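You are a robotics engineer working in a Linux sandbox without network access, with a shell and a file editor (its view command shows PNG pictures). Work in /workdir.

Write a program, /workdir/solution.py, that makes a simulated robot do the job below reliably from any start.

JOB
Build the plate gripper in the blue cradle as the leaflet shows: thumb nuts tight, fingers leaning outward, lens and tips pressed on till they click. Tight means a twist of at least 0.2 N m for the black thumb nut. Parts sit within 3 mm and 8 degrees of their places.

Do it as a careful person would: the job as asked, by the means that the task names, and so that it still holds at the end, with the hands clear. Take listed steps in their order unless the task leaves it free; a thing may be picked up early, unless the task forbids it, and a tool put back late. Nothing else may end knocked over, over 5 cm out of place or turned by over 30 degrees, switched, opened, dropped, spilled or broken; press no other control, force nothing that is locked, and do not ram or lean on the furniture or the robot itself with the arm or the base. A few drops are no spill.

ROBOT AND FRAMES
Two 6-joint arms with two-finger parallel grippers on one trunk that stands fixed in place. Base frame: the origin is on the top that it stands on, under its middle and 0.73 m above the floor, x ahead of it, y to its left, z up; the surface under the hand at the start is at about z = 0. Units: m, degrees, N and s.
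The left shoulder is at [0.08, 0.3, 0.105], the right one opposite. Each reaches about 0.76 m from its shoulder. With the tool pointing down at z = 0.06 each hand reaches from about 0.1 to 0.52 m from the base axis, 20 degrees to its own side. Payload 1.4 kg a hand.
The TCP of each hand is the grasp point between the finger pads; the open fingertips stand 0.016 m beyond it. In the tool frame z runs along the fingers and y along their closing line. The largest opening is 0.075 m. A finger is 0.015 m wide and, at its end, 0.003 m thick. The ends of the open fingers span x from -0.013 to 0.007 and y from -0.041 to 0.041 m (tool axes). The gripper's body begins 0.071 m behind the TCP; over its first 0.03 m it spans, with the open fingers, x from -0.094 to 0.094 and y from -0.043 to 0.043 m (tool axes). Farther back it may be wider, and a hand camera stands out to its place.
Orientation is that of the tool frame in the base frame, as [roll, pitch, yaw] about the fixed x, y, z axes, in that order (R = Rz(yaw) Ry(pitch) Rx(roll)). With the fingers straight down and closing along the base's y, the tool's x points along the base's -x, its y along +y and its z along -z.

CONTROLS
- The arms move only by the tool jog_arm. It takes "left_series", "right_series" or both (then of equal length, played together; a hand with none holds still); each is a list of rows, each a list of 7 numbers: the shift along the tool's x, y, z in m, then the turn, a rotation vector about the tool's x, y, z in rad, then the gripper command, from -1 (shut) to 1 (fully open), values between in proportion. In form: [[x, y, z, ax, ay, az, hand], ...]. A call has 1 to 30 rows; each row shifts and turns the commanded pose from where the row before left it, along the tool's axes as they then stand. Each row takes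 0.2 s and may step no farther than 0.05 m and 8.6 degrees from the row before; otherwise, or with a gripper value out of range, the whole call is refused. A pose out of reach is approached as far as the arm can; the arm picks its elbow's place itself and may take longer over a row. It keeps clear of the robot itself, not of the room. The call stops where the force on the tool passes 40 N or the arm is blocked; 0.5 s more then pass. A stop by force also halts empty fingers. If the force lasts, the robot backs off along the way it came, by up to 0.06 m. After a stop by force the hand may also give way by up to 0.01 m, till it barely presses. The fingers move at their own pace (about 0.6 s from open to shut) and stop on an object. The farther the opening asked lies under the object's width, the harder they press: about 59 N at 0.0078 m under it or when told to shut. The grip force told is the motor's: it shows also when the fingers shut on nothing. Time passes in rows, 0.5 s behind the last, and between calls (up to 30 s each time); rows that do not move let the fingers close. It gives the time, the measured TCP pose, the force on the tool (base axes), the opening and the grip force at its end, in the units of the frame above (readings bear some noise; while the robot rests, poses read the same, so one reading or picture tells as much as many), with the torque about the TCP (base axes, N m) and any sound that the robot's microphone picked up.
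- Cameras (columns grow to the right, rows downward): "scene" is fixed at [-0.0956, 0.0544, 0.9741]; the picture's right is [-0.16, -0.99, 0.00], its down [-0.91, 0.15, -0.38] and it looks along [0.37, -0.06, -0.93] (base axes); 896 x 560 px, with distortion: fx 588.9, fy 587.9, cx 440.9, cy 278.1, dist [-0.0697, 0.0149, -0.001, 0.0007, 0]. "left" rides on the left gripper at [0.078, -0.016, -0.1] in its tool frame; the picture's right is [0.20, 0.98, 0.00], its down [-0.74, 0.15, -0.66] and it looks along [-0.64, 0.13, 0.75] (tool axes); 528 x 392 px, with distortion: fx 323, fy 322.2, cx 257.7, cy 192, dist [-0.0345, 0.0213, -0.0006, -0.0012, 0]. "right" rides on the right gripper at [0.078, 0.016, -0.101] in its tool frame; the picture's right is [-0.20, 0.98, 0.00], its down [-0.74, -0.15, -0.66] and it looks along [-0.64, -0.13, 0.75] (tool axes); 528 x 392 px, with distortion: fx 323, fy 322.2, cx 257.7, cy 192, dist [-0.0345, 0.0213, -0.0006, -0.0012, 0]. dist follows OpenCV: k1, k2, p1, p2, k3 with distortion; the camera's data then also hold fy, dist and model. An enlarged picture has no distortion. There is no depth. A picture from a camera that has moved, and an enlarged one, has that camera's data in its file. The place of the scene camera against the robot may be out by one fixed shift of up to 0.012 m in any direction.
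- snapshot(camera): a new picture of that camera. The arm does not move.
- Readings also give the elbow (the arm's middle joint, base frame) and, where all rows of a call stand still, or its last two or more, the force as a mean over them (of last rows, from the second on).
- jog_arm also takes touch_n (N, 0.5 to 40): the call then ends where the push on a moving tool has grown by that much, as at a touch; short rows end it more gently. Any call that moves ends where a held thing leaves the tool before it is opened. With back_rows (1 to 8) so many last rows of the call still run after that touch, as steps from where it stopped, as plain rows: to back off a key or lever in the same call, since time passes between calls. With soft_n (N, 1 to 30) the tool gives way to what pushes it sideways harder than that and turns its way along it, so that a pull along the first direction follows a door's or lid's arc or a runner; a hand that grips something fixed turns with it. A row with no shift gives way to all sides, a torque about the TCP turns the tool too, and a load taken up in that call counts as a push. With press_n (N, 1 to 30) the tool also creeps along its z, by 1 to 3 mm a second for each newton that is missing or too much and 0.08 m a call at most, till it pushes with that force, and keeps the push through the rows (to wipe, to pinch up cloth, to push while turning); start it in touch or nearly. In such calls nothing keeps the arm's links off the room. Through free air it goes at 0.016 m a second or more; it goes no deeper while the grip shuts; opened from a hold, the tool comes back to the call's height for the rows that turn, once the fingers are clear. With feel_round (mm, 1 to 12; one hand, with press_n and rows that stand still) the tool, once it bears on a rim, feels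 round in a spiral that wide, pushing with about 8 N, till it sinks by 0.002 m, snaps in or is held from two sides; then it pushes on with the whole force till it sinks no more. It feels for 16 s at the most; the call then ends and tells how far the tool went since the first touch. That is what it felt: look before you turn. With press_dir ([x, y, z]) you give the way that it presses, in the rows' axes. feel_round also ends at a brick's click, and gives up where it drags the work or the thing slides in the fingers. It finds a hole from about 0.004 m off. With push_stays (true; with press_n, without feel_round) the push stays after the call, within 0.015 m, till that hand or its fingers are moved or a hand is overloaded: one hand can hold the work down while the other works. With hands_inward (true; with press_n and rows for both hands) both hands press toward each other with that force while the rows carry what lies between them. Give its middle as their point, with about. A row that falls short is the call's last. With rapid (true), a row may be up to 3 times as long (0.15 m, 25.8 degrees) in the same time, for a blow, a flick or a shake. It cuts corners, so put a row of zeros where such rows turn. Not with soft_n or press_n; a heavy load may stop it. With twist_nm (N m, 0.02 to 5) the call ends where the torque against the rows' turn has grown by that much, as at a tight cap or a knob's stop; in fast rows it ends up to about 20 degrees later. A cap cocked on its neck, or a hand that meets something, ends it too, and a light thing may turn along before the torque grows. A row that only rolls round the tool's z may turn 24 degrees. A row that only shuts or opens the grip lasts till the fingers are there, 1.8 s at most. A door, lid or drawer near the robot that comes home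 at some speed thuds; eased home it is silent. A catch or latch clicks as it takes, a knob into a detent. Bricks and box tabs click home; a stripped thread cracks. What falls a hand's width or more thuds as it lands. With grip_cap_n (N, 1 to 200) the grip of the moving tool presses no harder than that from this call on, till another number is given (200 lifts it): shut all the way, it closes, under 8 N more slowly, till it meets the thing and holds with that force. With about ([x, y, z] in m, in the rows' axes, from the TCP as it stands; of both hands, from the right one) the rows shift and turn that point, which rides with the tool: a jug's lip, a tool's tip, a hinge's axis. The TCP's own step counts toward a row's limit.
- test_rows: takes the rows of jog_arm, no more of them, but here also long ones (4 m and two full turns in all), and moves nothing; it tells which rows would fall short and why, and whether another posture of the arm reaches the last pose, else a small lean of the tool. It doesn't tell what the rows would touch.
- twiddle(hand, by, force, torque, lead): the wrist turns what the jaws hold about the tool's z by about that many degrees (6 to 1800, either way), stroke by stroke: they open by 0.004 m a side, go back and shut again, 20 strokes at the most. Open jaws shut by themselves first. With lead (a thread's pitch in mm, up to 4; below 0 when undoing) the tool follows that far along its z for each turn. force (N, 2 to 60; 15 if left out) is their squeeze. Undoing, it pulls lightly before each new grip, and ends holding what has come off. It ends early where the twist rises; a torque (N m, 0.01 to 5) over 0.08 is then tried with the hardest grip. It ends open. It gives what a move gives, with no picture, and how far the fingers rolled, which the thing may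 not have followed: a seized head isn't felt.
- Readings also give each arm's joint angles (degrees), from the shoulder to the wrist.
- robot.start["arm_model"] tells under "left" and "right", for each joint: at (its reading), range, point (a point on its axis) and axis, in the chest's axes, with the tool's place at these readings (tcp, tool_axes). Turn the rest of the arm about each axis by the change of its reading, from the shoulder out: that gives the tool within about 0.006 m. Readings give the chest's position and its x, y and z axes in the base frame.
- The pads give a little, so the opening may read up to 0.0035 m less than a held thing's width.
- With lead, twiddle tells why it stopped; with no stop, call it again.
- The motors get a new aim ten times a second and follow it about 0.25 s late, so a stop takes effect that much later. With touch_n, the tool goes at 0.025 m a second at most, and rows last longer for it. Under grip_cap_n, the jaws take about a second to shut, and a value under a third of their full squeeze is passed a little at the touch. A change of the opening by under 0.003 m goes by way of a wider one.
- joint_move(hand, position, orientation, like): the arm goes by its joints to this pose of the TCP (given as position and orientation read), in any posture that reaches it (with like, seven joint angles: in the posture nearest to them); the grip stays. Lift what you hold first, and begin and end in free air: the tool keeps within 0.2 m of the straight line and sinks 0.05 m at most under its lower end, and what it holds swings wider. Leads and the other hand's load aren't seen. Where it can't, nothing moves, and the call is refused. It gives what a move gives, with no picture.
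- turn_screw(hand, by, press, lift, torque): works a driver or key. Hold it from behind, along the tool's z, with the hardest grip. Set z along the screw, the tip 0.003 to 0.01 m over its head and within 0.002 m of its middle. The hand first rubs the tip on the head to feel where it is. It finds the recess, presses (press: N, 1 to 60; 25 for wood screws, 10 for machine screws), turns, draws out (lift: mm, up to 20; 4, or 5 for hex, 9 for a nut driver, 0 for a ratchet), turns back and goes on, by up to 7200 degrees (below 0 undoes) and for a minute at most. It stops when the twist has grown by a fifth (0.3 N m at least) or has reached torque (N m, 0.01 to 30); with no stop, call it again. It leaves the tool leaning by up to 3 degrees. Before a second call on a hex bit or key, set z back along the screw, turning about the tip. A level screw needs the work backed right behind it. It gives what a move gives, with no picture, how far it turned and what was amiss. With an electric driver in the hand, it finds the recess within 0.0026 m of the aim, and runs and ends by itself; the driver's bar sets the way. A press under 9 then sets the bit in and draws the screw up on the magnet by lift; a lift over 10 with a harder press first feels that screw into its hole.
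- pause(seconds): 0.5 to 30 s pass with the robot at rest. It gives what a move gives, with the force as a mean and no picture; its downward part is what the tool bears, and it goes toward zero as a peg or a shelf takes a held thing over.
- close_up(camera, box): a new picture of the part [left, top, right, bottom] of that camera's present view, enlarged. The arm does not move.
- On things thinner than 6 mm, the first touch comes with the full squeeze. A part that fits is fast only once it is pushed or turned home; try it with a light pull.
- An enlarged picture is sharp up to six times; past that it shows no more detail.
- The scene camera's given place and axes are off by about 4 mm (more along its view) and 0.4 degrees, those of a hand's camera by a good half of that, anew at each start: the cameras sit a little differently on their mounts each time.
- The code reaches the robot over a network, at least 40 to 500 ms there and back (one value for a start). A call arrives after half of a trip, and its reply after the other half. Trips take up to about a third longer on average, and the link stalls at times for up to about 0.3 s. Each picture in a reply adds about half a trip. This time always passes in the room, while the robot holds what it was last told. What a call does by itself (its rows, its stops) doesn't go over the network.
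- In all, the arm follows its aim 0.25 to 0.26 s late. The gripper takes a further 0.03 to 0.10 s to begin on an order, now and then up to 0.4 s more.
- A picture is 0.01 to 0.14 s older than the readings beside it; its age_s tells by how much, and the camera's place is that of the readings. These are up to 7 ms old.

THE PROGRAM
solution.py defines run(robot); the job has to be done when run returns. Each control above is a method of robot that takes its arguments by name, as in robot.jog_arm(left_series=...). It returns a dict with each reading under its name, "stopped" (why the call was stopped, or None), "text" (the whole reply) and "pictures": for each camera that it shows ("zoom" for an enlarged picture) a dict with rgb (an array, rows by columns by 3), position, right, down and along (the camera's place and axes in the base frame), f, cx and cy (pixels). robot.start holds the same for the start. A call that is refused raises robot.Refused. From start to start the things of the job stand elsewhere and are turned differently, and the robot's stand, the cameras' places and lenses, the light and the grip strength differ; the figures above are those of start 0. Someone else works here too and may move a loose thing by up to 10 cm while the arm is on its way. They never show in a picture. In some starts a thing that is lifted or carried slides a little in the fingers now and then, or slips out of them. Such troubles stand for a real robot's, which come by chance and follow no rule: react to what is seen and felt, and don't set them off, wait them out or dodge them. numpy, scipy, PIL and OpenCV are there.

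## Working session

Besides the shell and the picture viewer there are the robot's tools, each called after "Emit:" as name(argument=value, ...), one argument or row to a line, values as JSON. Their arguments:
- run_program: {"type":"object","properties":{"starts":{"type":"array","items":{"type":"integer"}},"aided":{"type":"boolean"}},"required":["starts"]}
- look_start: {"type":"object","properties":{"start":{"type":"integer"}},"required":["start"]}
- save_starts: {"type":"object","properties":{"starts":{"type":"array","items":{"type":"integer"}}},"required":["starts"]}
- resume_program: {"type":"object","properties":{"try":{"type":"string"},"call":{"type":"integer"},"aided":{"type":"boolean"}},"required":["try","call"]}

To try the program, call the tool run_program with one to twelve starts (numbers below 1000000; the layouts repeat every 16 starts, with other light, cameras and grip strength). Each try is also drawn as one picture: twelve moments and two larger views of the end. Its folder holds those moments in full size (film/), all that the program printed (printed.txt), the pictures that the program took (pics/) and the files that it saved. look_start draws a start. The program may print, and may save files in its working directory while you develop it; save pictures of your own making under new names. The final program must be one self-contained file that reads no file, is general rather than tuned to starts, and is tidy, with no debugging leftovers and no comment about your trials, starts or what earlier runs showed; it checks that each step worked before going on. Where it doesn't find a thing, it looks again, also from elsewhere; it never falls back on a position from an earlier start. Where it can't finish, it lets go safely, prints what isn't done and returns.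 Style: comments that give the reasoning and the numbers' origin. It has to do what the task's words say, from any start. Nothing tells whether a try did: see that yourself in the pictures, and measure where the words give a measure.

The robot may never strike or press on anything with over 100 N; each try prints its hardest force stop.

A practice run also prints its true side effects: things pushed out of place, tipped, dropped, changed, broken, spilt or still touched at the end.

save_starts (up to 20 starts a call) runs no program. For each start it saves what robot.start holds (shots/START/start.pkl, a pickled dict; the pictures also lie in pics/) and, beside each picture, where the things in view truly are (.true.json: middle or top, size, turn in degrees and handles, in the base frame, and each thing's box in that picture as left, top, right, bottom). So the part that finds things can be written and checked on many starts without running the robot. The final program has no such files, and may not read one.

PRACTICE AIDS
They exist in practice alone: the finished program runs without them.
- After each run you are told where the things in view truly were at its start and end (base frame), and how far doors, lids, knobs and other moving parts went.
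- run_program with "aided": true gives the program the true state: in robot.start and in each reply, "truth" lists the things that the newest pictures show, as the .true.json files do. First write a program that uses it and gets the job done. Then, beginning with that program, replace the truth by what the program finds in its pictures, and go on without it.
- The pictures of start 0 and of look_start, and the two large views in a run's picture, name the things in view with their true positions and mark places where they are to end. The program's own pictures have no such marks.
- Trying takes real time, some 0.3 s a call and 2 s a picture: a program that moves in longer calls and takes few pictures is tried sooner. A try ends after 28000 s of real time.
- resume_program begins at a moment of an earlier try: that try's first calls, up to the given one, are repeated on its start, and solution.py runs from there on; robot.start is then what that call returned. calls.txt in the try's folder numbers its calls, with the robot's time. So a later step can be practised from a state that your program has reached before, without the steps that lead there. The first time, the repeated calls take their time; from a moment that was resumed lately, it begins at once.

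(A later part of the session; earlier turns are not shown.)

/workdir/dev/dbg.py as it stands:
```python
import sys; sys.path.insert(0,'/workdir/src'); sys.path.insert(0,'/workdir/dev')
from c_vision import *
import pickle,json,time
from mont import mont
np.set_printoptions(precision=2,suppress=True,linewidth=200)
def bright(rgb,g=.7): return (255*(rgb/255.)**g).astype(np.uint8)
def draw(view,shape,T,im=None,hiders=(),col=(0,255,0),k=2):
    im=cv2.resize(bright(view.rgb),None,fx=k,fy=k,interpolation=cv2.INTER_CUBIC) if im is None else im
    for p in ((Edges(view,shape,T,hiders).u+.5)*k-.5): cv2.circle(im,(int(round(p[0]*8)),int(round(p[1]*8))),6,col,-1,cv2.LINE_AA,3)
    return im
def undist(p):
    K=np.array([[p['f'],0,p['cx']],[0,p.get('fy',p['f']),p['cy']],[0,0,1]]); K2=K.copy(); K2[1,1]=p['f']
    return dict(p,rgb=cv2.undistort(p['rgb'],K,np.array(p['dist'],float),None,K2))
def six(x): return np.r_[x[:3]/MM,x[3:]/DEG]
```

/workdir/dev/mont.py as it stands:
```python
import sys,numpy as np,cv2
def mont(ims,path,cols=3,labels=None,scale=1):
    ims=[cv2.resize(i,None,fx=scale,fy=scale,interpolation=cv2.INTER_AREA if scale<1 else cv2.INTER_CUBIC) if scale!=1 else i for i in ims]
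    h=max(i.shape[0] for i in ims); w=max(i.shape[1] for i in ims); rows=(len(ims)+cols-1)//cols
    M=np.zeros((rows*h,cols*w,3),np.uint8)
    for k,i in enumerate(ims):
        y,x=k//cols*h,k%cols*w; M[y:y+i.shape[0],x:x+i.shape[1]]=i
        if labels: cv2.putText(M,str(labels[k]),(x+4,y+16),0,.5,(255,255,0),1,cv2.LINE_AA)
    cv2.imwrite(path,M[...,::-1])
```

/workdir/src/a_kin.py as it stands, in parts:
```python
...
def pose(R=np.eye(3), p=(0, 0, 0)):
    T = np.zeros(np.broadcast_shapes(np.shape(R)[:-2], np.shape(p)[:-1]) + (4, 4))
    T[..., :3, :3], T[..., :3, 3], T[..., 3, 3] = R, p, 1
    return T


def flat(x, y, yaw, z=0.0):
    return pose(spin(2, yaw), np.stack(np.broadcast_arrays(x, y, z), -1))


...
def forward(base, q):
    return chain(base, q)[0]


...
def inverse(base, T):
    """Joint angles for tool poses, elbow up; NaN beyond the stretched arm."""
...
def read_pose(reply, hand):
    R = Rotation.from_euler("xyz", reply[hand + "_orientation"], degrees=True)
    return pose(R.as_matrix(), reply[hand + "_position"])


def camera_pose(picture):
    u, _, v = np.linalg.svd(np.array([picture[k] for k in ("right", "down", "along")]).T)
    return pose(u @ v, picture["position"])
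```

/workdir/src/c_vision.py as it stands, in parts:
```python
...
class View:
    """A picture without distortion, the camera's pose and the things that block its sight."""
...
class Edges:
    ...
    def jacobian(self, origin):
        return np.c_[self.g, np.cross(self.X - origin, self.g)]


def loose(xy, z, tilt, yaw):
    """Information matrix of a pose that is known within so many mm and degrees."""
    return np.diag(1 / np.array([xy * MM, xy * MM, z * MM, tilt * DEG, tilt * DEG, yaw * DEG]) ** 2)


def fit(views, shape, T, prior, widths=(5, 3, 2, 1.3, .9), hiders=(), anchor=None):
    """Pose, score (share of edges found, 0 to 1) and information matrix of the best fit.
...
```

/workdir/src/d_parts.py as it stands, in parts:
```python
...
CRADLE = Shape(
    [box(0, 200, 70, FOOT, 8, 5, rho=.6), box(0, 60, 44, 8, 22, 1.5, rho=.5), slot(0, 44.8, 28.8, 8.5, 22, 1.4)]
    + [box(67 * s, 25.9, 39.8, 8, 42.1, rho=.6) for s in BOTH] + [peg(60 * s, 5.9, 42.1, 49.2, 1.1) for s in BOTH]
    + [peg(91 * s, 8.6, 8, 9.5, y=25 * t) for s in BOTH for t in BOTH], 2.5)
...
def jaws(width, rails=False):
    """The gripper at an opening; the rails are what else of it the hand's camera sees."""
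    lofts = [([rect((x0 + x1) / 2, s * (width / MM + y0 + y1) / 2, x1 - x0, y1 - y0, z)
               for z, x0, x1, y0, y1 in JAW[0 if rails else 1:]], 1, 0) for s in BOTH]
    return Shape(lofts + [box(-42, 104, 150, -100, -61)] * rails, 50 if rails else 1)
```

```bash
cd /workdir/dev; cat > j0.py <<'EOF'
from dbg import *
from e_arm import *
log,dyn,S=pickle.load(open('../runs/009_start0/log.pkl','rb'))
b=BASES['right']; M=inv(read_pose(S,'right'))@camera_pose(S['pictures']['right']); off=np.array([1.24,-0.6,0.53,-5.66,0.59,-0.26])*DEG
mount=pose(rot(np.array([-.21,-.05,-.01])*DEG),np.array([-1.24,1.78,-4.47])*MM)
W=flat(.313,-.116,-88.9*DEG)
for l in log:
    if isinstance(l['tag'],tuple) and l['tag'][0]=='play':
        q=inverse(b,camera_pose(l['pic'])@inv(M)); C=forward(b,q+off)@M@mount
        v=View(l['pic'],C,[(jaws(0,True),forward(b,q+off))])
        T,sc,H=fit([v],CRADLE,W,loose(3,3,1,1))
        C2=W@inv(T)@C; qt=inverse(b,C2@inv(M@mount))-off; j=l['tag'][1]
        # single joint estimate
        Jc=jacobian(b,q+off,W[:3,3])[:,j]; d=-(Jc@H@gap(W,T))/(Jc@H@Jc)
        print(l['tag'],'sc %.2f'%sc,'cmd-read %.2f read %.2f true-read %.2f'%((l['cmd'][j]-q[j])/DEG,q[j]/DEG,d/DEG),(l['cmd']-q)/DEG)
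print()
for c,r in dyn[:13]+dyn[17:29]:
    q=inverse(b,read_pose(r,'right')); T=forward(b,q); w=np.r_[r['right_wrist_force'],r['right_ft_torque']]
    print(forward(b,q+off)[:3,3]*1e3,(c-q)/DEG,-jacobian(b,q,T[:3,3]).T@w,w[2])
mont([bright(l['pic']['rgb']) for l in log if isinstance(l['tag'],tuple) and l['tag'][0]=='touch'][:4],'../pics/m0.png',2)
EOF
python j0.py
```

```text
('play', 0, -2) sc 0.74 cmd-read -0.55 read 31.69 true-read 0.06 [-0.55  1.   -1.49 -0.23 -0.22 -0.03]
('play', 0, 0) sc 0.74 cmd-read 0.19 read 32.95 true-read -0.17 [ 0.19  1.08 -1.29 -0.24 -0.23  0.15]
('play', 0, 0.3) sc 0.75 cmd-read 0.33 read 33.11 true-read -0.15 [ 0.33  1.06 -1.26 -0.24 -0.24  0.09]
('play', 0, 0.6) sc 0.75 cmd-read 0.50 read 33.24 true-read -0.25 [ 0.5   0.94 -1.19 -0.28 -0.19  0.12]
('play', 0, 0.9) sc 0.75 cmd-read 0.56 read 33.48 true-read -0.24 [ 0.56  0.75 -1.08 -0.23 -0.2   0.11]
('play', 0, 1.3) sc 0.75 cmd-read 0.47 read 33.97 true-read -0.18 [ 0.47  0.6  -1.   -0.24 -0.18  0.2 ]
('play', 0, 2) sc 0.75 cmd-read 0.26 read 34.88 true-read -0.16 [ 0.26  0.68 -0.98 -0.25 -0.22  0.23]
('play', 0, 1.2) sc 0.75 cmd-read -0.25 read 34.59 true-read 0.12 [-0.25  0.6  -0.93 -0.22 -0.19  0.18]
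('play', 0, 0.8) sc 0.75 cmd-read -0.45 read 34.39 true-read 0.14 [-0.45  0.6  -0.91 -0.21 -0.23  0.1 ]
('play', 0, 0.4) sc 0.75 cmd-read -0.44 read 33.98 true-read 0.06 [-0.44  0.52 -0.78 -0.25 -0.18  0.04]
('play', 0, 0) sc 0.75 cmd-read -0.55 read 33.69 true-read 0.07 [-0.55  0.52 -0.65 -0.35 -0.17  0.01]
('play', 0, -0.5) sc 0.75 cmd-read -0.44 read 33.08 true-read 0.10 [-0.44  0.5  -0.64 -0.31 -0.19  0.02]
('play', 3, -2) sc 0.75 cmd-read -0.81 read 78.73 true-read -0.01 [-0.17  0.55 -0.68 -0.81 -0.13 -0.02]
('play', 3, 0) sc 0.75 cmd-read 0.38 read 79.54 true-read -0.14 [-0.06  0.52 -0.64  0.38 -0.18  0.06]
('play', 3, 0.3) sc 0.75 cmd-read 0.29 read 79.93 true-read -0.16 [-0.03  0.53 -0.65  0.29 -0.19  0.07]
('play', 3, 0.6) sc 0.74 cmd-read 0.52 read 80.00 true-read -0.18 [-0.1   0.52 -0.63  0.52 -0.19  0.06]
('play', 3, 0.9) sc 0.74 cmd-read 0.47 read 80.35 true-read -0.14 [-0.13  0.49 -0.56  0.47 -0.26  0.11]
('play', 3, 1.3) sc 0.75 cmd-read 0.81 read 80.41 true-read -0.17 [-0.16  0.51 -0.6   0.81 -0.26  0.11]
('play', 3, 2) sc 0.75 cmd-read 0.42 read 81.50 true-read -0.23 [-0.12  0.45 -0.55  0.42 -0.26  0.1 ]
('play', 3, 1.2) sc 0.75 cmd-read -0.31 read 81.42 true-read -0.15 [-0.17  0.45 -0.51 -0.31 -0.21  0.08]
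('play', 3, 0.8) sc 0.75 cmd-read -0.63 read 81.34 true-read -0.08 [-0.24  0.5  -0.51 -0.63 -0.26  0.03]
('play', 3, 0.4) sc 0.75 cmd-read -0.50 read 80.81 true-read -0.04 [-0.14  0.46 -0.49 -0.5  -0.18  0.03]
('play', 3, 0) sc 0.75 cmd-read -0.42 read 80.33 true-read -0.01 [-0.06  0.45 -0.47 -0.42 -0.16  0.09]
('play', 3, -0.5) sc 0.75 cmd-read -0.70 read 80.12 true-read -0.00 [-0.25  0.39 -0.4  -0.7  -0.18  0.01]
('play', 4, -2) sc 0.76 cmd-read -0.62 read -1.97 true-read 0.22 [-0.2   0.44 -0.42 -0.33 -0.62 -0.05]
('play', 4, 0) sc 0.75 cmd-read 0.74 read -1.33 true-read -0.01 [-0.21  0.46 -0.43 -0.22  0.74 -0.06]
('play', 4, 0.3) sc 0.75 cmd-read 0.66 read -0.95 true-read 0.00 [-0.23  0.46 -0.42 -0.18  0.66 -0.05]
('play', 4, 0.6) sc 0.75 cmd-read 0.94 read -0.93 true-read -0.13 [-0.11  0.44 -0.4  -0.18  0.94 -0.04]
('play', 4, 0.9) sc 0.74 cmd-read 0.86 read -0.55 true-read -0.22 [-0.04  0.48 -0.37 -0.25  0.86 -0.04]
('play', 4, 1.3) sc 0.75 cmd-read 0.83 read -0.12 true-read -0.18 [-0.1   0.41 -0.27 -0.25  0.83 -0.03]
('play', 4, 2) sc 0.75 cmd-read 0.80 read 0.61 true-read -0.20 [-0.06  0.43 -0.34 -0.16  0.8  -0.03]
('play', 4, 1.2) sc 0.75 cmd-read 0.10 read 0.51 true-read -0.05 [-0.1   0.42 -0.34 -0.15  0.1  -0.03]
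('play', 4, 0.8) sc 0.75 cmd-read -0.22 read 0.43 true-read 0.07 [-0.14  0.43 -0.3  -0.18 -0.22 -0.  ]
('play', 4, 0.4) sc 0.75 cmd-read -0.56 read 0.37 true-read 0.12 [-0.14  0.4  -0.25 -0.25 -0.56 -0.02]
('play', 4, 0) sc 0.75 cmd-read -0.95 read 0.36 true-read 0.20 [-0.22  0.39 -0.22 -0.27 -0.95 -0.02]
('play', 4, -0.5) sc 0.74 cmd-read -0.66 read -0.43 true-read 0.14 [-0.16  0.39 -0.31 -0.25 -0.66 -0.1 ]
('play', 5, -2) sc 0.75 cmd-read -0.62 read -1.11 true-read 0.31 [-0.18  0.39 -0.34 -0.12 -0.21 -0.62]
('play', 5, 0) sc 0.74 cmd-read 0.46 read -0.20 true-read -0.04 [-0.1   0.36 -0.31 -0.16 -0.25  0.46]
('play', 5, 0.3) sc 0.74 cmd-read 0.76 read -0.19 true-read -0.05 [-0.1   0.36 -0.31 -0.16 -0.25  0.76]
('play', 5, 0.6) sc 0.73 cmd-read 0.43 read 0.43 true-read 0.19 [-0.21  0.4  -0.32 -0.18 -0.26  0.43]
('play', 5, 0.9) sc 0.74 cmd-read 0.19 read 0.97 true-read 0.33 [-0.26  0.37 -0.3  -0.19 -0.25  0.19]
('play', 5, 1.3) sc 0.74 cmd-read 0.59 read 0.98 true-read 0.24 [-0.23  0.36 -0.26 -0.21 -0.25  0.59]
('play', 5, 2) sc 0.74 cmd-read 0.33 read 1.93 true-read 0.10 [-0.19  0.3  -0.22 -0.15 -0.23  0.33]
('play', 5, 1.2) sc 0.74 cmd-read -0.40 read 1.86 true-read 0.07 [-0.14  0.32 -0.25 -0.11 -0.18 -0.4 ]
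('play', 5, 0.8) sc 0.74 cmd-read -0.80 read 1.87 true-read 0.50 [-0.3   0.38 -0.27 -0.17 -0.23 -0.8 ]
('play', 5, 0.4) sc 0.74 cmd-read -0.61 read 1.28 true-read 0.30 [-0.21  0.36 -0.26 -0.13 -0.19 -0.61]
('play', 5, 0) sc 0.74 cmd-read -0.93 read 1.19 true-read 0.16 [-0.16  0.35 -0.28  0.02 -0.19 -0.93]
('play', 5, -0.5) sc 0.74 cmd-read -0.83 read 0.60 true-read 0.05 [-0.1   0.33 -0.25 -0.06 -0.21 -0.83]

[ 272.1  -359.3   107.42] [-0.55  0.44  1.39 -1.1  -0.42 -0.5 ] [-0.13  0.34  0.47 -0.07  0.05 -0.03] 2.1
[ 274.19 -360.84   36.4 ] [-0.36  0.35  1.34 -0.96 -0.44 -0.31] [-0.23  0.23  0.49  0.11  0.18 -0.1 ] 1.2
[ 274.31 -360.84   25.55] [-0.36  0.32  1.19 -0.77 -0.44 -0.31] [-0.04 -0.19 -0.23 -0.05  0.04 -0.05] -0.7
[ 274.43 -360.85   21.24] [-0.37  0.48  0.98 -0.53 -0.44 -0.32] [-0.06  0.19  0.34  0.07  0.03 -0.04] 0.9
[ 274.04 -360.65   18.05] [-0.39  0.57  0.84 -0.48 -0.44 -0.34] [ 0.21  0.31  0.29 -0.14 -0.19  0.02] 1.9
[ 273.54 -360.34   15.06] [-0.44  0.71  0.7  -0.48 -0.44 -0.29] [-0.01  0.26  0.17 -0.19 -0.02 -0.  ] 1.7
[ 273.74 -360.44   14.76] [-0.43  0.97  1.12 -1.15 -0.44 -0.28] [-0.07  1.5   1.53 -0.35  0.04  0.02] 8.0
[ 273.64 -360.88   14.76] [-0.32  1.31  1.52 -1.9  -0.45 -0.27] [ 0.03  1.81  1.95 -0.35 -0.04  0.03] 9.6
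[ 273.74 -361.09   14.76] [-0.28  1.75  2.07 -2.9  -0.45 -0.24] [ 0.02  2.54  2.69 -0.55 -0.02 -0.01] 13.6
[ 273.84 -360.87   14.66] [-0.33  2.35  2.7  -4.12 -0.44 -0.28] [ 0.02  3.4   3.15 -1.16 -0.01  0.  ] 18.9
[ 273.84 -361.2    14.66] [-0.27  3.24  3.57 -5.88 -0.45 -0.22] [-0.14  4.46  4.47 -1.06  0.09 -0.02] 23.6
[ 270.95 -359.9    11.91] [-0.38  3.84  4.16 -7.97 -0.44 -0.23] [ 0.22  5.22  4.76 -1.81 -0.14  0.06] 29.0
[ 270.95 -360.22   11.91] [ -0.32   5.29   5.26 -10.52  -0.45  -0.17] [ 0.02  6.92  6.   -2.61 -0.02  0.02] 38.6
[ 274.38 -362.1   100.25] [ 0.24 -0.68  0.6   0.63 -0.35 -0.89] [ 0.08  0.24  0.92  0.53 -0.23  0.09] 1.3
[ 273.45 -362.45   35.5 ] [ 0.31  0.28  1.08 -0.59 -0.37 -0.42] [ 0.24  0.27  0.43  0.06 -0.27 -0.04] 1.4
[ 273.47 -362.22   25.18] [ 0.22  0.42  0.89 -0.44 -0.41 -0.41] [ 0.14  0.25  0.33 -0.04 -0.2   0.02] 1.5
[ 273.67 -361.88   21.4 ] [ 0.12  0.44  0.93 -0.51 -0.41 -0.4 ] [ 0.24  0.31  0.42  0.02 -0.27  0.01] 1.6
[ 273.98 -361.55   18.46] [ 0.07  0.55  0.87 -0.43 -0.36 -0.35] [ 0.02  0.25  0.44  0.07 -0.09  0.  ] 1.3
[ 273.87 -361.53   15.13] [ 0.01  0.45  0.87 -0.45 -0.42 -0.31] [ 0.04  0.26  0.48  0.1  -0.2   0.06] 1.3
[ 273.77 -361.43   14.63] [-0.01  0.77  1.21 -1.12 -0.42 -0.33] [-0.09  1.18  1.4  -0.1  -0.18 -0.03] 6.4
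[ 273.77 -361.65   14.63] [ 0.06  1.13  1.65 -1.91 -0.41 -0.37] [-0.23  2.01  2.37 -0.18 -0.27 -0.06] 10.9
[ 273.87 -361.42   14.63] [-0.01  1.64  2.21 -2.98 -0.42 -0.34] [-0.14  2.35  2.24 -0.75 -0.36 -0.16] 13.8
[ 273.87 -361.47   14.54] [-0.15  2.3   2.83 -4.25 -0.63 -0.49] [-0.53  3.35  3.57 -0.66 -0.22 -0.11] 18.8
[ 272.76 -361.88   13.26] [-0.18  3.14  3.5  -5.96 -0.86 -0.64] [-0.56  4.51  4.44 -1.12 -0.34 -0.19] 25.5
[ 270.93 -361.77   11.41] [-0.29  3.93  4.34 -8.2  -1.03 -0.79] [-0.75  5.72  5.51 -1.51 -0.36 -0.19] 32.5
```

Emit:
run_program(
  starts=[3,4,8,13,11,6],
)

```text
start 3: the program ran to its end; ended at 34 s after 22 calls; force stops 0; side effects: none; picture: runs/010_start3/film.png
truly, at the start (base frame, m): drive motor middle [0.307, -0.054, 0.025], turned -4.0 degrees; gripper housing middle [0.439, -0.445, 0.02], turned -137.0 degrees; crank disc middle [0.266, -0.098, 0.008], turned 131.0 degrees; gripper cover middle [0.573, -0.534, 0.014], turned -119.0 degrees; jaw slider middle [0.651, -0.273, 0.017], turned -137.0 degrees; gripper finger middle [0.412, -0.283, 0.032], turned 162.0 degrees; jaw slider middle [0.288, -0.233, 0.017], turned 127.0 degrees; gripper finger middle [0.709, -0.367, 0.032], turned -59.0 degrees; lamp lens middle [0.381, -0.042, 0.009], turned 82.0 degrees; black thumb nut middle [0.125, -0.193, 0.008], turned 79.0 degrees; finger tip middle [0.545, -0.163, 0.009], turned 93.0 degrees; black thumb nut middle [0.513, -0.119, 0.008], turned 74.0 degrees; finger tip middle [0.573, -0.237, 0.009], turned 95.0 degrees; leaflet middle [0.674, -0.041, 0.133], turned -47.0 degrees
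truly, at the end (base frame, m): drive motor middle [0.307, -0.054, 0.025], turned -4.0 degrees; gripper housing middle [0.439, -0.445, 0.02], turned -137.0 degrees; crank disc middle [0.266, -0.098, 0.008], turned 131.0 degrees; gripper cover middle [0.573, -0.534, 0.014], turned -119.0 degrees; jaw slider middle [0.651, -0.273, 0.017], turned -137.0 degrees; gripper finger middle [0.412, -0.283, 0.032], turned 162.0 degrees; jaw slider middle [0.288, -0.233, 0.017], turned 127.0 degrees; gripper finger middle [0.709, -0.367, 0.032], turned -59.0 degrees; lamp lens middle [0.381, -0.042, 0.009], turned 82.0 degrees; black thumb nut middle [0.125, -0.193, 0.008], turned 79.0 degrees; finger tip middle [0.545, -0.163, 0.009], turned 93.0 degrees; black thumb nut middle [0.513, -0.119, 0.008], turned 74.0 degrees; finger tip middle [0.573, -0.237, 0.009], turned 95.0 degrees
left 0 2.0 1.3 3.2
left -35 1.4 1.7 5.8
left -70 1.8 1.4 8.3
left -105 1.7 1.7 11.0
left 35 3.1 1.7 16.6
right 0 2.8 1.3 20.1
right -35 1.4 1.6 22.8
right -70 1.3 1.2 25.5
right -105 1.4 1.5 28.1
right 35 3.1 2.0 33.8

start 4: the program ran to its end; ended at 30 s after 22 calls; force stops 0; side effects: none; picture: runs/010_start4/film.png
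truly, at the start (base frame, m): drive motor middle [0.213, 0.162, 0.025], turned -176.0 degrees; gripper housing middle [0.184, 0.077, 0.02], turned -167.0 degrees; crank disc middle [0.141, 0.289, 0.008], turned -113.0 degrees; gripper cover middle [0.264, -0.307, 0.014], turned 147.0 degrees; jaw slider middle [0.358, -0.061, 0.017], turned 152.0 degrees; gripper finger middle [0.274, -0.125, 0.032], turned 43.0 degrees; jaw slider middle [0.333, 0.099, 0.017], turned -115.0 degrees; gripper finger middle [0.104, -0.159, 0.032], turned 176.0 degrees; black thumb nut middle [0.282, 0.183, 0.008], turned 17.0 degrees; finger tip middle [0.414, -0.347, 0.009], turned 68.0 degrees; black thumb nut middle [-0.004, 0.167, 0.008], turned -159.0 degrees; finger tip middle [0.023, -0.121, 0.009], turned -161.0 degrees; leaflet middle [0.525, -0.06, 0.133], turned -92.0 degrees; solvent bottle middle [0.345, -0.69, 0.036], turned -90.0 degrees; level probe middle [0.305, -0.69, 0.03], turned -90.0 degrees; teach pin middle [0.265, -0.69, 0.03], turned -90.0 degrees
truly, at the end (base frame, m): drive motor middle [0.213, 0.162, 0.025], turned -176.0 degrees; gripper housing middle [0.184, 0.077, 0.02], turned -167.0 degrees; crank disc middle [0.141, 0.289, 0.008], turned -113.0 degrees; gripper cover middle [0.264, -0.307, 0.014], turned 147.0 degrees; jaw slider middle [0.333, 0.099, 0.017], turned -115.0 degrees; gripper finger middle [0.104, -0.159, 0.032], turned 176.0 degrees; black thumb nut middle [0.282, 0.183, 0.008], turned 17.0 degrees; finger tip middle [0.414, -0.347, 0.009], turned 68.0 degrees; black thumb nut middle [-0.004, 0.167, 0.008], turned -159.0 degrees; finger tip middle [0.023, -0.121, 0.009], turned -161.0 degrees; standard vial middle [0.185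, -0.69, 0.033], turned -90.0 degrees; standard vial middle [0.225, -0.69, 0.033], turned -90.0 degrees; teach pin middle [0.265, -0.69, 0.03], turned -90.0 degrees; level probe middle [0.305, -0.69, 0.03], turned -90.0 degrees; solvent bottle middle [0.345, -0.69, 0.036], turned -90.0 degrees; tool module middle [0.16, -0.771, 0.021], turned -84.0 degrees
left 0 2.2 1.2 2.9
left -35 1.3 1.6 5.1
left -70 1.2 1.3 7.4
left -105 1.4 1.3 9.6
left 35 3.5 1.6 14.8
right 0 1.6 1.1 17.6
right -35 1.3 1.3 19.9
right -70 1.5 1.2 22.1
right -105 1.4 1.1 24.3
right 35 2.6 1.8 29.6

start 8: the program ran to its end; ended at 34 s after 22 calls; force stops 0; side effects: none; picture: runs/010_start8/film.png
truly, at the start (base frame, m): drive motor middle [0.184, 0.113, 0.025], turned 161.0 degrees; gripper housing middle [0.263, 0.011, 0.02], turned 47.0 degrees; crank disc middle [0.33, -0.264, 0.008], turned -165.0 degrees; gripper cover middle [0.338, -0.433, 0.014], turned -166.0 degrees; jaw slider middle [0.623, -0.432, 0.017], turned 56.0 degrees; gripper finger middle [0.498, -0.141, 0.032], turned -10.0 degrees; jaw slider middle [0.542, -0.257, 0.017], turned -132.0 degrees; gripper finger middle [0.507, -0.392, 0.032], turned 161.0 degrees; lamp lens middle [0.368, 0.091, 0.009], turned -21.0 degrees; black thumb nut middle [0.405, -0.034, 0.008], turned -36.0 degrees; finger tip middle [0.454, 0.024, 0.009], turned -71.0 degrees; black thumb nut middle [0.234, -0.143, 0.008], turned -3.0 degrees; finger tip middle [0.508, -0.006, 0.009], turned 171.0 degrees; leaflet middle [0.604, 0.08, 0.133], turned -45.0 degrees
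truly, at the end (base frame, m): drive motor middle [0.184, 0.113, 0.025], turned 161.0 degrees; gripper housing middle [0.263, 0.011, 0.02], turned 47.0 degrees; crank disc middle [0.33, -0.264, 0.008], turned -165.0 degrees; gripper cover middle [0.338, -0.433, 0.014], turned -166.0 degrees; jaw slider middle [0.623, -0.432, 0.017], turned 56.0 degrees; gripper finger middle [0.498, -0.141, 0.032], turned -10.0 degrees; jaw slider middle [0.542, -0.257, 0.017], turned -132.0 degrees; gripper finger middle [0.507, -0.392, 0.032], turned 161.0 degrees; lamp lens middle [0.368, 0.091, 0.009], turned -21.0 degrees; black thumb nut middle [0.405, -0.034, 0.008], turned -36.0 degrees; finger tip middle [0.454, 0.024, 0.009], turned -71.0 degrees; black thumb nut middle [0.234, -0.143, 0.008], turned -3.0 degrees; finger tip middle [0.508, -0.006, 0.009], turned 171.0 degrees
left 0 2.1 1.4 2.6
left -35 1.5 1.7 5.2
left -70 1.8 1.9 7.8
left -105 1.6 1.7 10.5
left 35 3.4 1.6 16.1
right 0 2.3 1.2 19.6
right -35 1.5 1.9 22.3
right -70 1.4 1.1 25.1
right -105 1.7 1.6 27.7
right 35 2.9 1.9 33.3

start 13: the program ran to its end; ended at 33 s after 22 calls; force stops 0; side effects: none; picture: runs/010_start13/film.png
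truly, at the start (base frame, m): drive motor middle [0.266, -0.294, 0.025], turned -176.0 degrees; gripper housing middle [0.249, 0.035, 0.02], turned 30.0 degrees; crank disc middle [0.467, -0.069, 0.008], turned 170.0 degrees; gripper cover middle [0.462, -0.474, 0.014], turned -104.0 degrees; jaw slider middle [0.369, -0.051, 0.017], turned -154.0 degrees; gripper finger middle [0.52, -0.138, 0.032], turned -171.0 degrees; jaw slider middle [0.545, -0.232, 0.017], turned -60.0 degrees; gripper finger middle [0.653, -0.339, 0.032], turned 171.0 degrees; lamp lens middle [0.621, -0.28, 0.009], turned 140.0 degrees; black thumb nut middle [0.277, 0.211, 0.008], turned 164.0 degrees; finger tip middle [0.556, -0.087, 0.009], turned 146.0 degrees; black thumb nut middle [0.312, -0.017, 0.008], turned -64.0 degrees; finger tip middle [0.751, -0.141, 0.009], turned -131.0 degrees; leaflet middle [0.604, 0.08, 0.133], turned -45.0 degrees
truly, at the end (base frame, m): drive motor middle [0.266, -0.294, 0.025], turned -176.0 degrees; gripper housing middle [0.249, 0.035, 0.02], turned 30.0 degrees; crank disc middle [0.467, -0.069, 0.008], turned 170.0 degrees; gripper cover middle [0.462, -0.474, 0.014], turned -104.0 degrees; jaw slider middle [0.369, -0.051, 0.017], turned -154.0 degrees; gripper finger middle [0.52, -0.138, 0.032], turned -171.0 degrees; jaw slider middle [0.545, -0.232, 0.017], turned -60.0 degrees; gripper finger middle [0.653, -0.339, 0.032], turned 171.0 degrees; lamp lens middle [0.621, -0.28, 0.009], turned 140.0 degrees; black thumb nut middle [0.277, 0.211, 0.008], turned 164.0 degrees; finger tip middle [0.556, -0.087, 0.009], turned 146.0 degrees; black thumb nut middle [0.312, -0.017, 0.008], turned -64.0 degrees; finger tip middle [0.751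, -0.141, 0.009], turned -131.0 degrees
left 0 2.1 1.3 2.5
left -35 1.8 1.9 5.1
left -70 1.8 1.3 7.6
left -105 1.7 1.1 10.1
left 35 3.9 1.4 15.7
right 0 2.1 1.1 19.1
right -35 1.4 1.5 21.6
right -70 1.3 1.1 24.1
right -105 1.8 1.1 26.7
right 35 3.3 2.0 32.2

start 11: the program ran to its end; ended at 40 s after 22 calls; force stops 0; side effects: none; picture: runs/010_start11/film.png
truly, at the start (base frame, m): drive motor middle [0.197, 0.339, 0.025], turned -92.0 degrees; gripper housing middle [0.128, 0.116, 0.02], turned -108.0 degrees; crank disc middle [0.332, 0.35, 0.008], turned 25.0 degrees; gripper cover middle [0.38, -0.125, 0.014], turned -2.0 degrees; jaw slider middle [0.403, 0.081, 0.017], turned -33.0 degrees; gripper finger middle [0.464, 0.146, 0.032], turned 84.0 degrees; jaw slider middle [0.297, 0.246, 0.017], turned 112.0 degrees; gripper finger middle [0.525, -0.159, 0.032], turned -122.0 degrees; lamp lens middle [0.08, -0.118, 0.009], turned 95.0 degrees; black thumb nut middle [0.412, 0.312, 0.008], turned -127.0 degrees; finger tip middle [0.186, -0.077, 0.009], turned 85.0 degrees; black thumb nut middle [0.404, 0.468, 0.008], turned -128.0 degrees; finger tip middle [0.39, 0.231, 0.009], turned 38.0 degrees; solvent bottle middle [0.445, -0.54, 0.036], turned -90.0 degrees; leaflet middle [0.629, 0.096, 0.133], turned -89.0 degrees
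truly, at the end (base frame, m): drive motor middle [0.197, 0.339, 0.025], turned -92.0 degrees; gripper housing middle [0.128, 0.116, 0.02], turned -108.0 degrees; crank disc middle [0.332, 0.35, 0.008], turned 25.0 degrees; gripper cover middle [0.38, -0.125, 0.014], turned -2.0 degrees; jaw slider middle [0.403, 0.081, 0.017], turned -33.0 degrees; gripper finger middle [0.464, 0.146, 0.032], turned 84.0 degrees; jaw slider middle [0.297, 0.246, 0.017], turned 112.0 degrees; gripper finger middle [0.525, -0.159, 0.032], turned -122.0 degrees; lamp lens middle [0.08, -0.118, 0.009], turned 95.0 degrees; black thumb nut middle [0.412, 0.312, 0.008], turned -127.0 degrees; finger tip middle [0.186, -0.077, 0.009], turned 85.0 degrees; black thumb nut middle [0.404, 0.468, 0.008], turned -128.0 degrees; finger tip middle [0.39, 0.231, 0.009], turned 38.0 degrees; tool module middle [0.26, -0.621, 0.021], turned -84.0 degrees
left 0 2.6 1.4 3.5
left -35 1.7 1.8 6.7
left -70 1.5 1.6 10.0
left -105 1.8 2.2 13.1
left 35 3.5 1.8 19.3
right 0 2.5 1.4 23.6
right -35 1.4 1.6 26.8
right -70 1.7 1.3 29.9
right -105 2.0 1.7 33.0
right 35 2.9 1.9 39.2

start 6: the program ran to its end; ended at 32 s after 22 calls; force stops 0; side effects: none; picture: runs/010_start6/film.png
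truly, at the start (base frame, m): drive motor middle [0.491, 0.243, 0.025], turned 58.0 degrees; gripper housing middle [0.256, 0.177, 0.02], turned -16.0 degrees; crank disc middle [0.414, 0.189, 0.008], turned -44.0 degrees; gripper cover middle [0.245, -0.207, 0.014], turned -18.0 degrees; jaw slider middle [0.44, -0.369, 0.017], turned -74.0 degrees; gripper finger middle [0.252, -0.331, 0.032], turned 88.0 degrees; gripper finger middle [0.593, -0.292, 0.032], turned 32.0 degrees; lamp lens middle [0.5, 0.077, 0.009], turned 111.0 degrees; black thumb nut middle [0.37, 0.084, 0.008], turned 26.0 degrees; finger tip middle [0.397, -0.169, 0.009], turned -177.0 degrees; black thumb nut middle [0.396, 0.038, 0.008], turned -88.0 degrees; finger tip middle [0.498, -0.222, 0.009], turned -17.0 degrees; level probe middle [0.405, -0.64, 0.03], turned -90.0 degrees; leaflet middle [0.634, -0.02, 0.133], turned -90.0 degrees; teach pin middle [0.365, -0.64, 0.03], turned -90.0 degrees; solvent bottle middle [0.445, -0.64, 0.036], turned -90.0 degrees
truly, at the end (base frame, m): drive motor middle [0.491, 0.243, 0.025], turned 58.0 degrees; gripper housing middle [0.256, 0.177, 0.02], turned -16.0 degrees; crank disc middle [0.414, 0.189, 0.008], turned -44.0 degrees; gripper cover middle [0.245, -0.207, 0.014], turned -18.0 degrees; jaw slider middle [0.44, -0.369, 0.017], turned -74.0 degrees; gripper finger middle [0.252, -0.331, 0.032], turned 88.0 degrees; gripper finger middle [0.593, -0.292, 0.032], turned 32.0 degrees; lamp lens middle [0.5, 0.077, 0.009], turned 111.0 degrees; finger tip middle [0.397, -0.169, 0.009], turned -177.0 degrees; finger tip middle [0.498, -0.222, 0.009], turned -17.0 degrees; standard vial middle [0.285, -0.64, 0.033], turned -90.0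 degrees; standard vial middle [0.325, -0.64, 0.033], turned -90.0 degrees; teach pin middle [0.365, -0.64, 0.03], turned -90.0 degrees; level probe middle [0.405, -0.64, 0.03], turned -90.0 degrees; tool module middle [0.26, -0.721, 0.021], turned -84.0 degrees; solvent bottle middle [0.445, -0.64, 0.036], turned -90.0 degrees
left 0 2.5 1.4 3.0
left -35 1.6 1.8 5.4
left -70 1.8 1.4 7.8
left -105 1.2 1.4 10.2
left 35 3.5 1.7 15.6
right 0 1.8 1.3 18.8
right -35 1.5 1.6 21.2
right -70 1.1 1.1 23.6
right -105 1.3 1.3 26.0
right 35 3.3 1.6 31.4
```

```bash
cd /workdir; ls -la --time-style=full-iso runs/010*/log.pkl runs/010*/solution.py; du -sh runs; df -h . | tail -1
```

```text
-rw-r--r-- 1 agent agent 8993243 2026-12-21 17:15:28.720950291 +0000 runs/010_start11/log.pkl
-rw-r--r-- 1 agent agent    1788 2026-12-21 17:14:48.235595352 +0000 runs/010_start11/solution.py
-rw-r--r-- 1 agent agent 8993242 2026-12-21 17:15:29.596950321 +0000 runs/010_start13/log.pkl
-rw-r--r-- 1 agent agent    1788 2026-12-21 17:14:52.788986066 +0000 runs/010_start13/solution.py
-rw-r--r-- 1 agent agent 8993242 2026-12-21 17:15:27.928950263 +0000 runs/010_start3/log.pkl
-rw-r--r-- 1 agent agent    1788 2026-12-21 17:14:50.686995869 +0000 runs/010_start3/solution.py
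-rw-r--r-- 1 agent agent 8993242 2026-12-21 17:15:36.788950569 +0000 runs/010_start4/log.pkl
-rw-r--r-- 1 agent agent    1788 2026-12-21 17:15:03.520973805 +0000 runs/010_start4/solution.py
-rw-r--r-- 1 agent agent 8993243 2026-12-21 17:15:41.548950733 +0000 runs/010_start6/log.pkl
-rw-r--r-- 1 agent agent    1788 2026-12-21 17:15:05.436467345 +0000 runs/010_start6/solution.py
-rw-r--r-- 1 agent agent 8993247 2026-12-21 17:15:26.796950224 +0000 runs/010_start8/log.pkl
-rw-r--r-- 1 agent agent    1788 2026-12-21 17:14:48.765998028 +0000 runs/010_start8/solution.py
373M	runs
/dev/vda        252G  1.8G   80G   3% /
```

```bash
cd /workdir/dev; python -c "
from dbg import *
ims=[];lab=[]
for s in (13,4):
    log,dyn,S=pickle.load(open(f'../runs/010_start{s}/log.pkl','rb'))
    for l in log: ims.append(l['pic']['rgb'][::-1,::-1]); lab.append(f\"{s} {l['h']} {l['tag']}\")
mont(ims,'../pics/m0.png',5,lab,.75)
"
```

```text
(no output)
```

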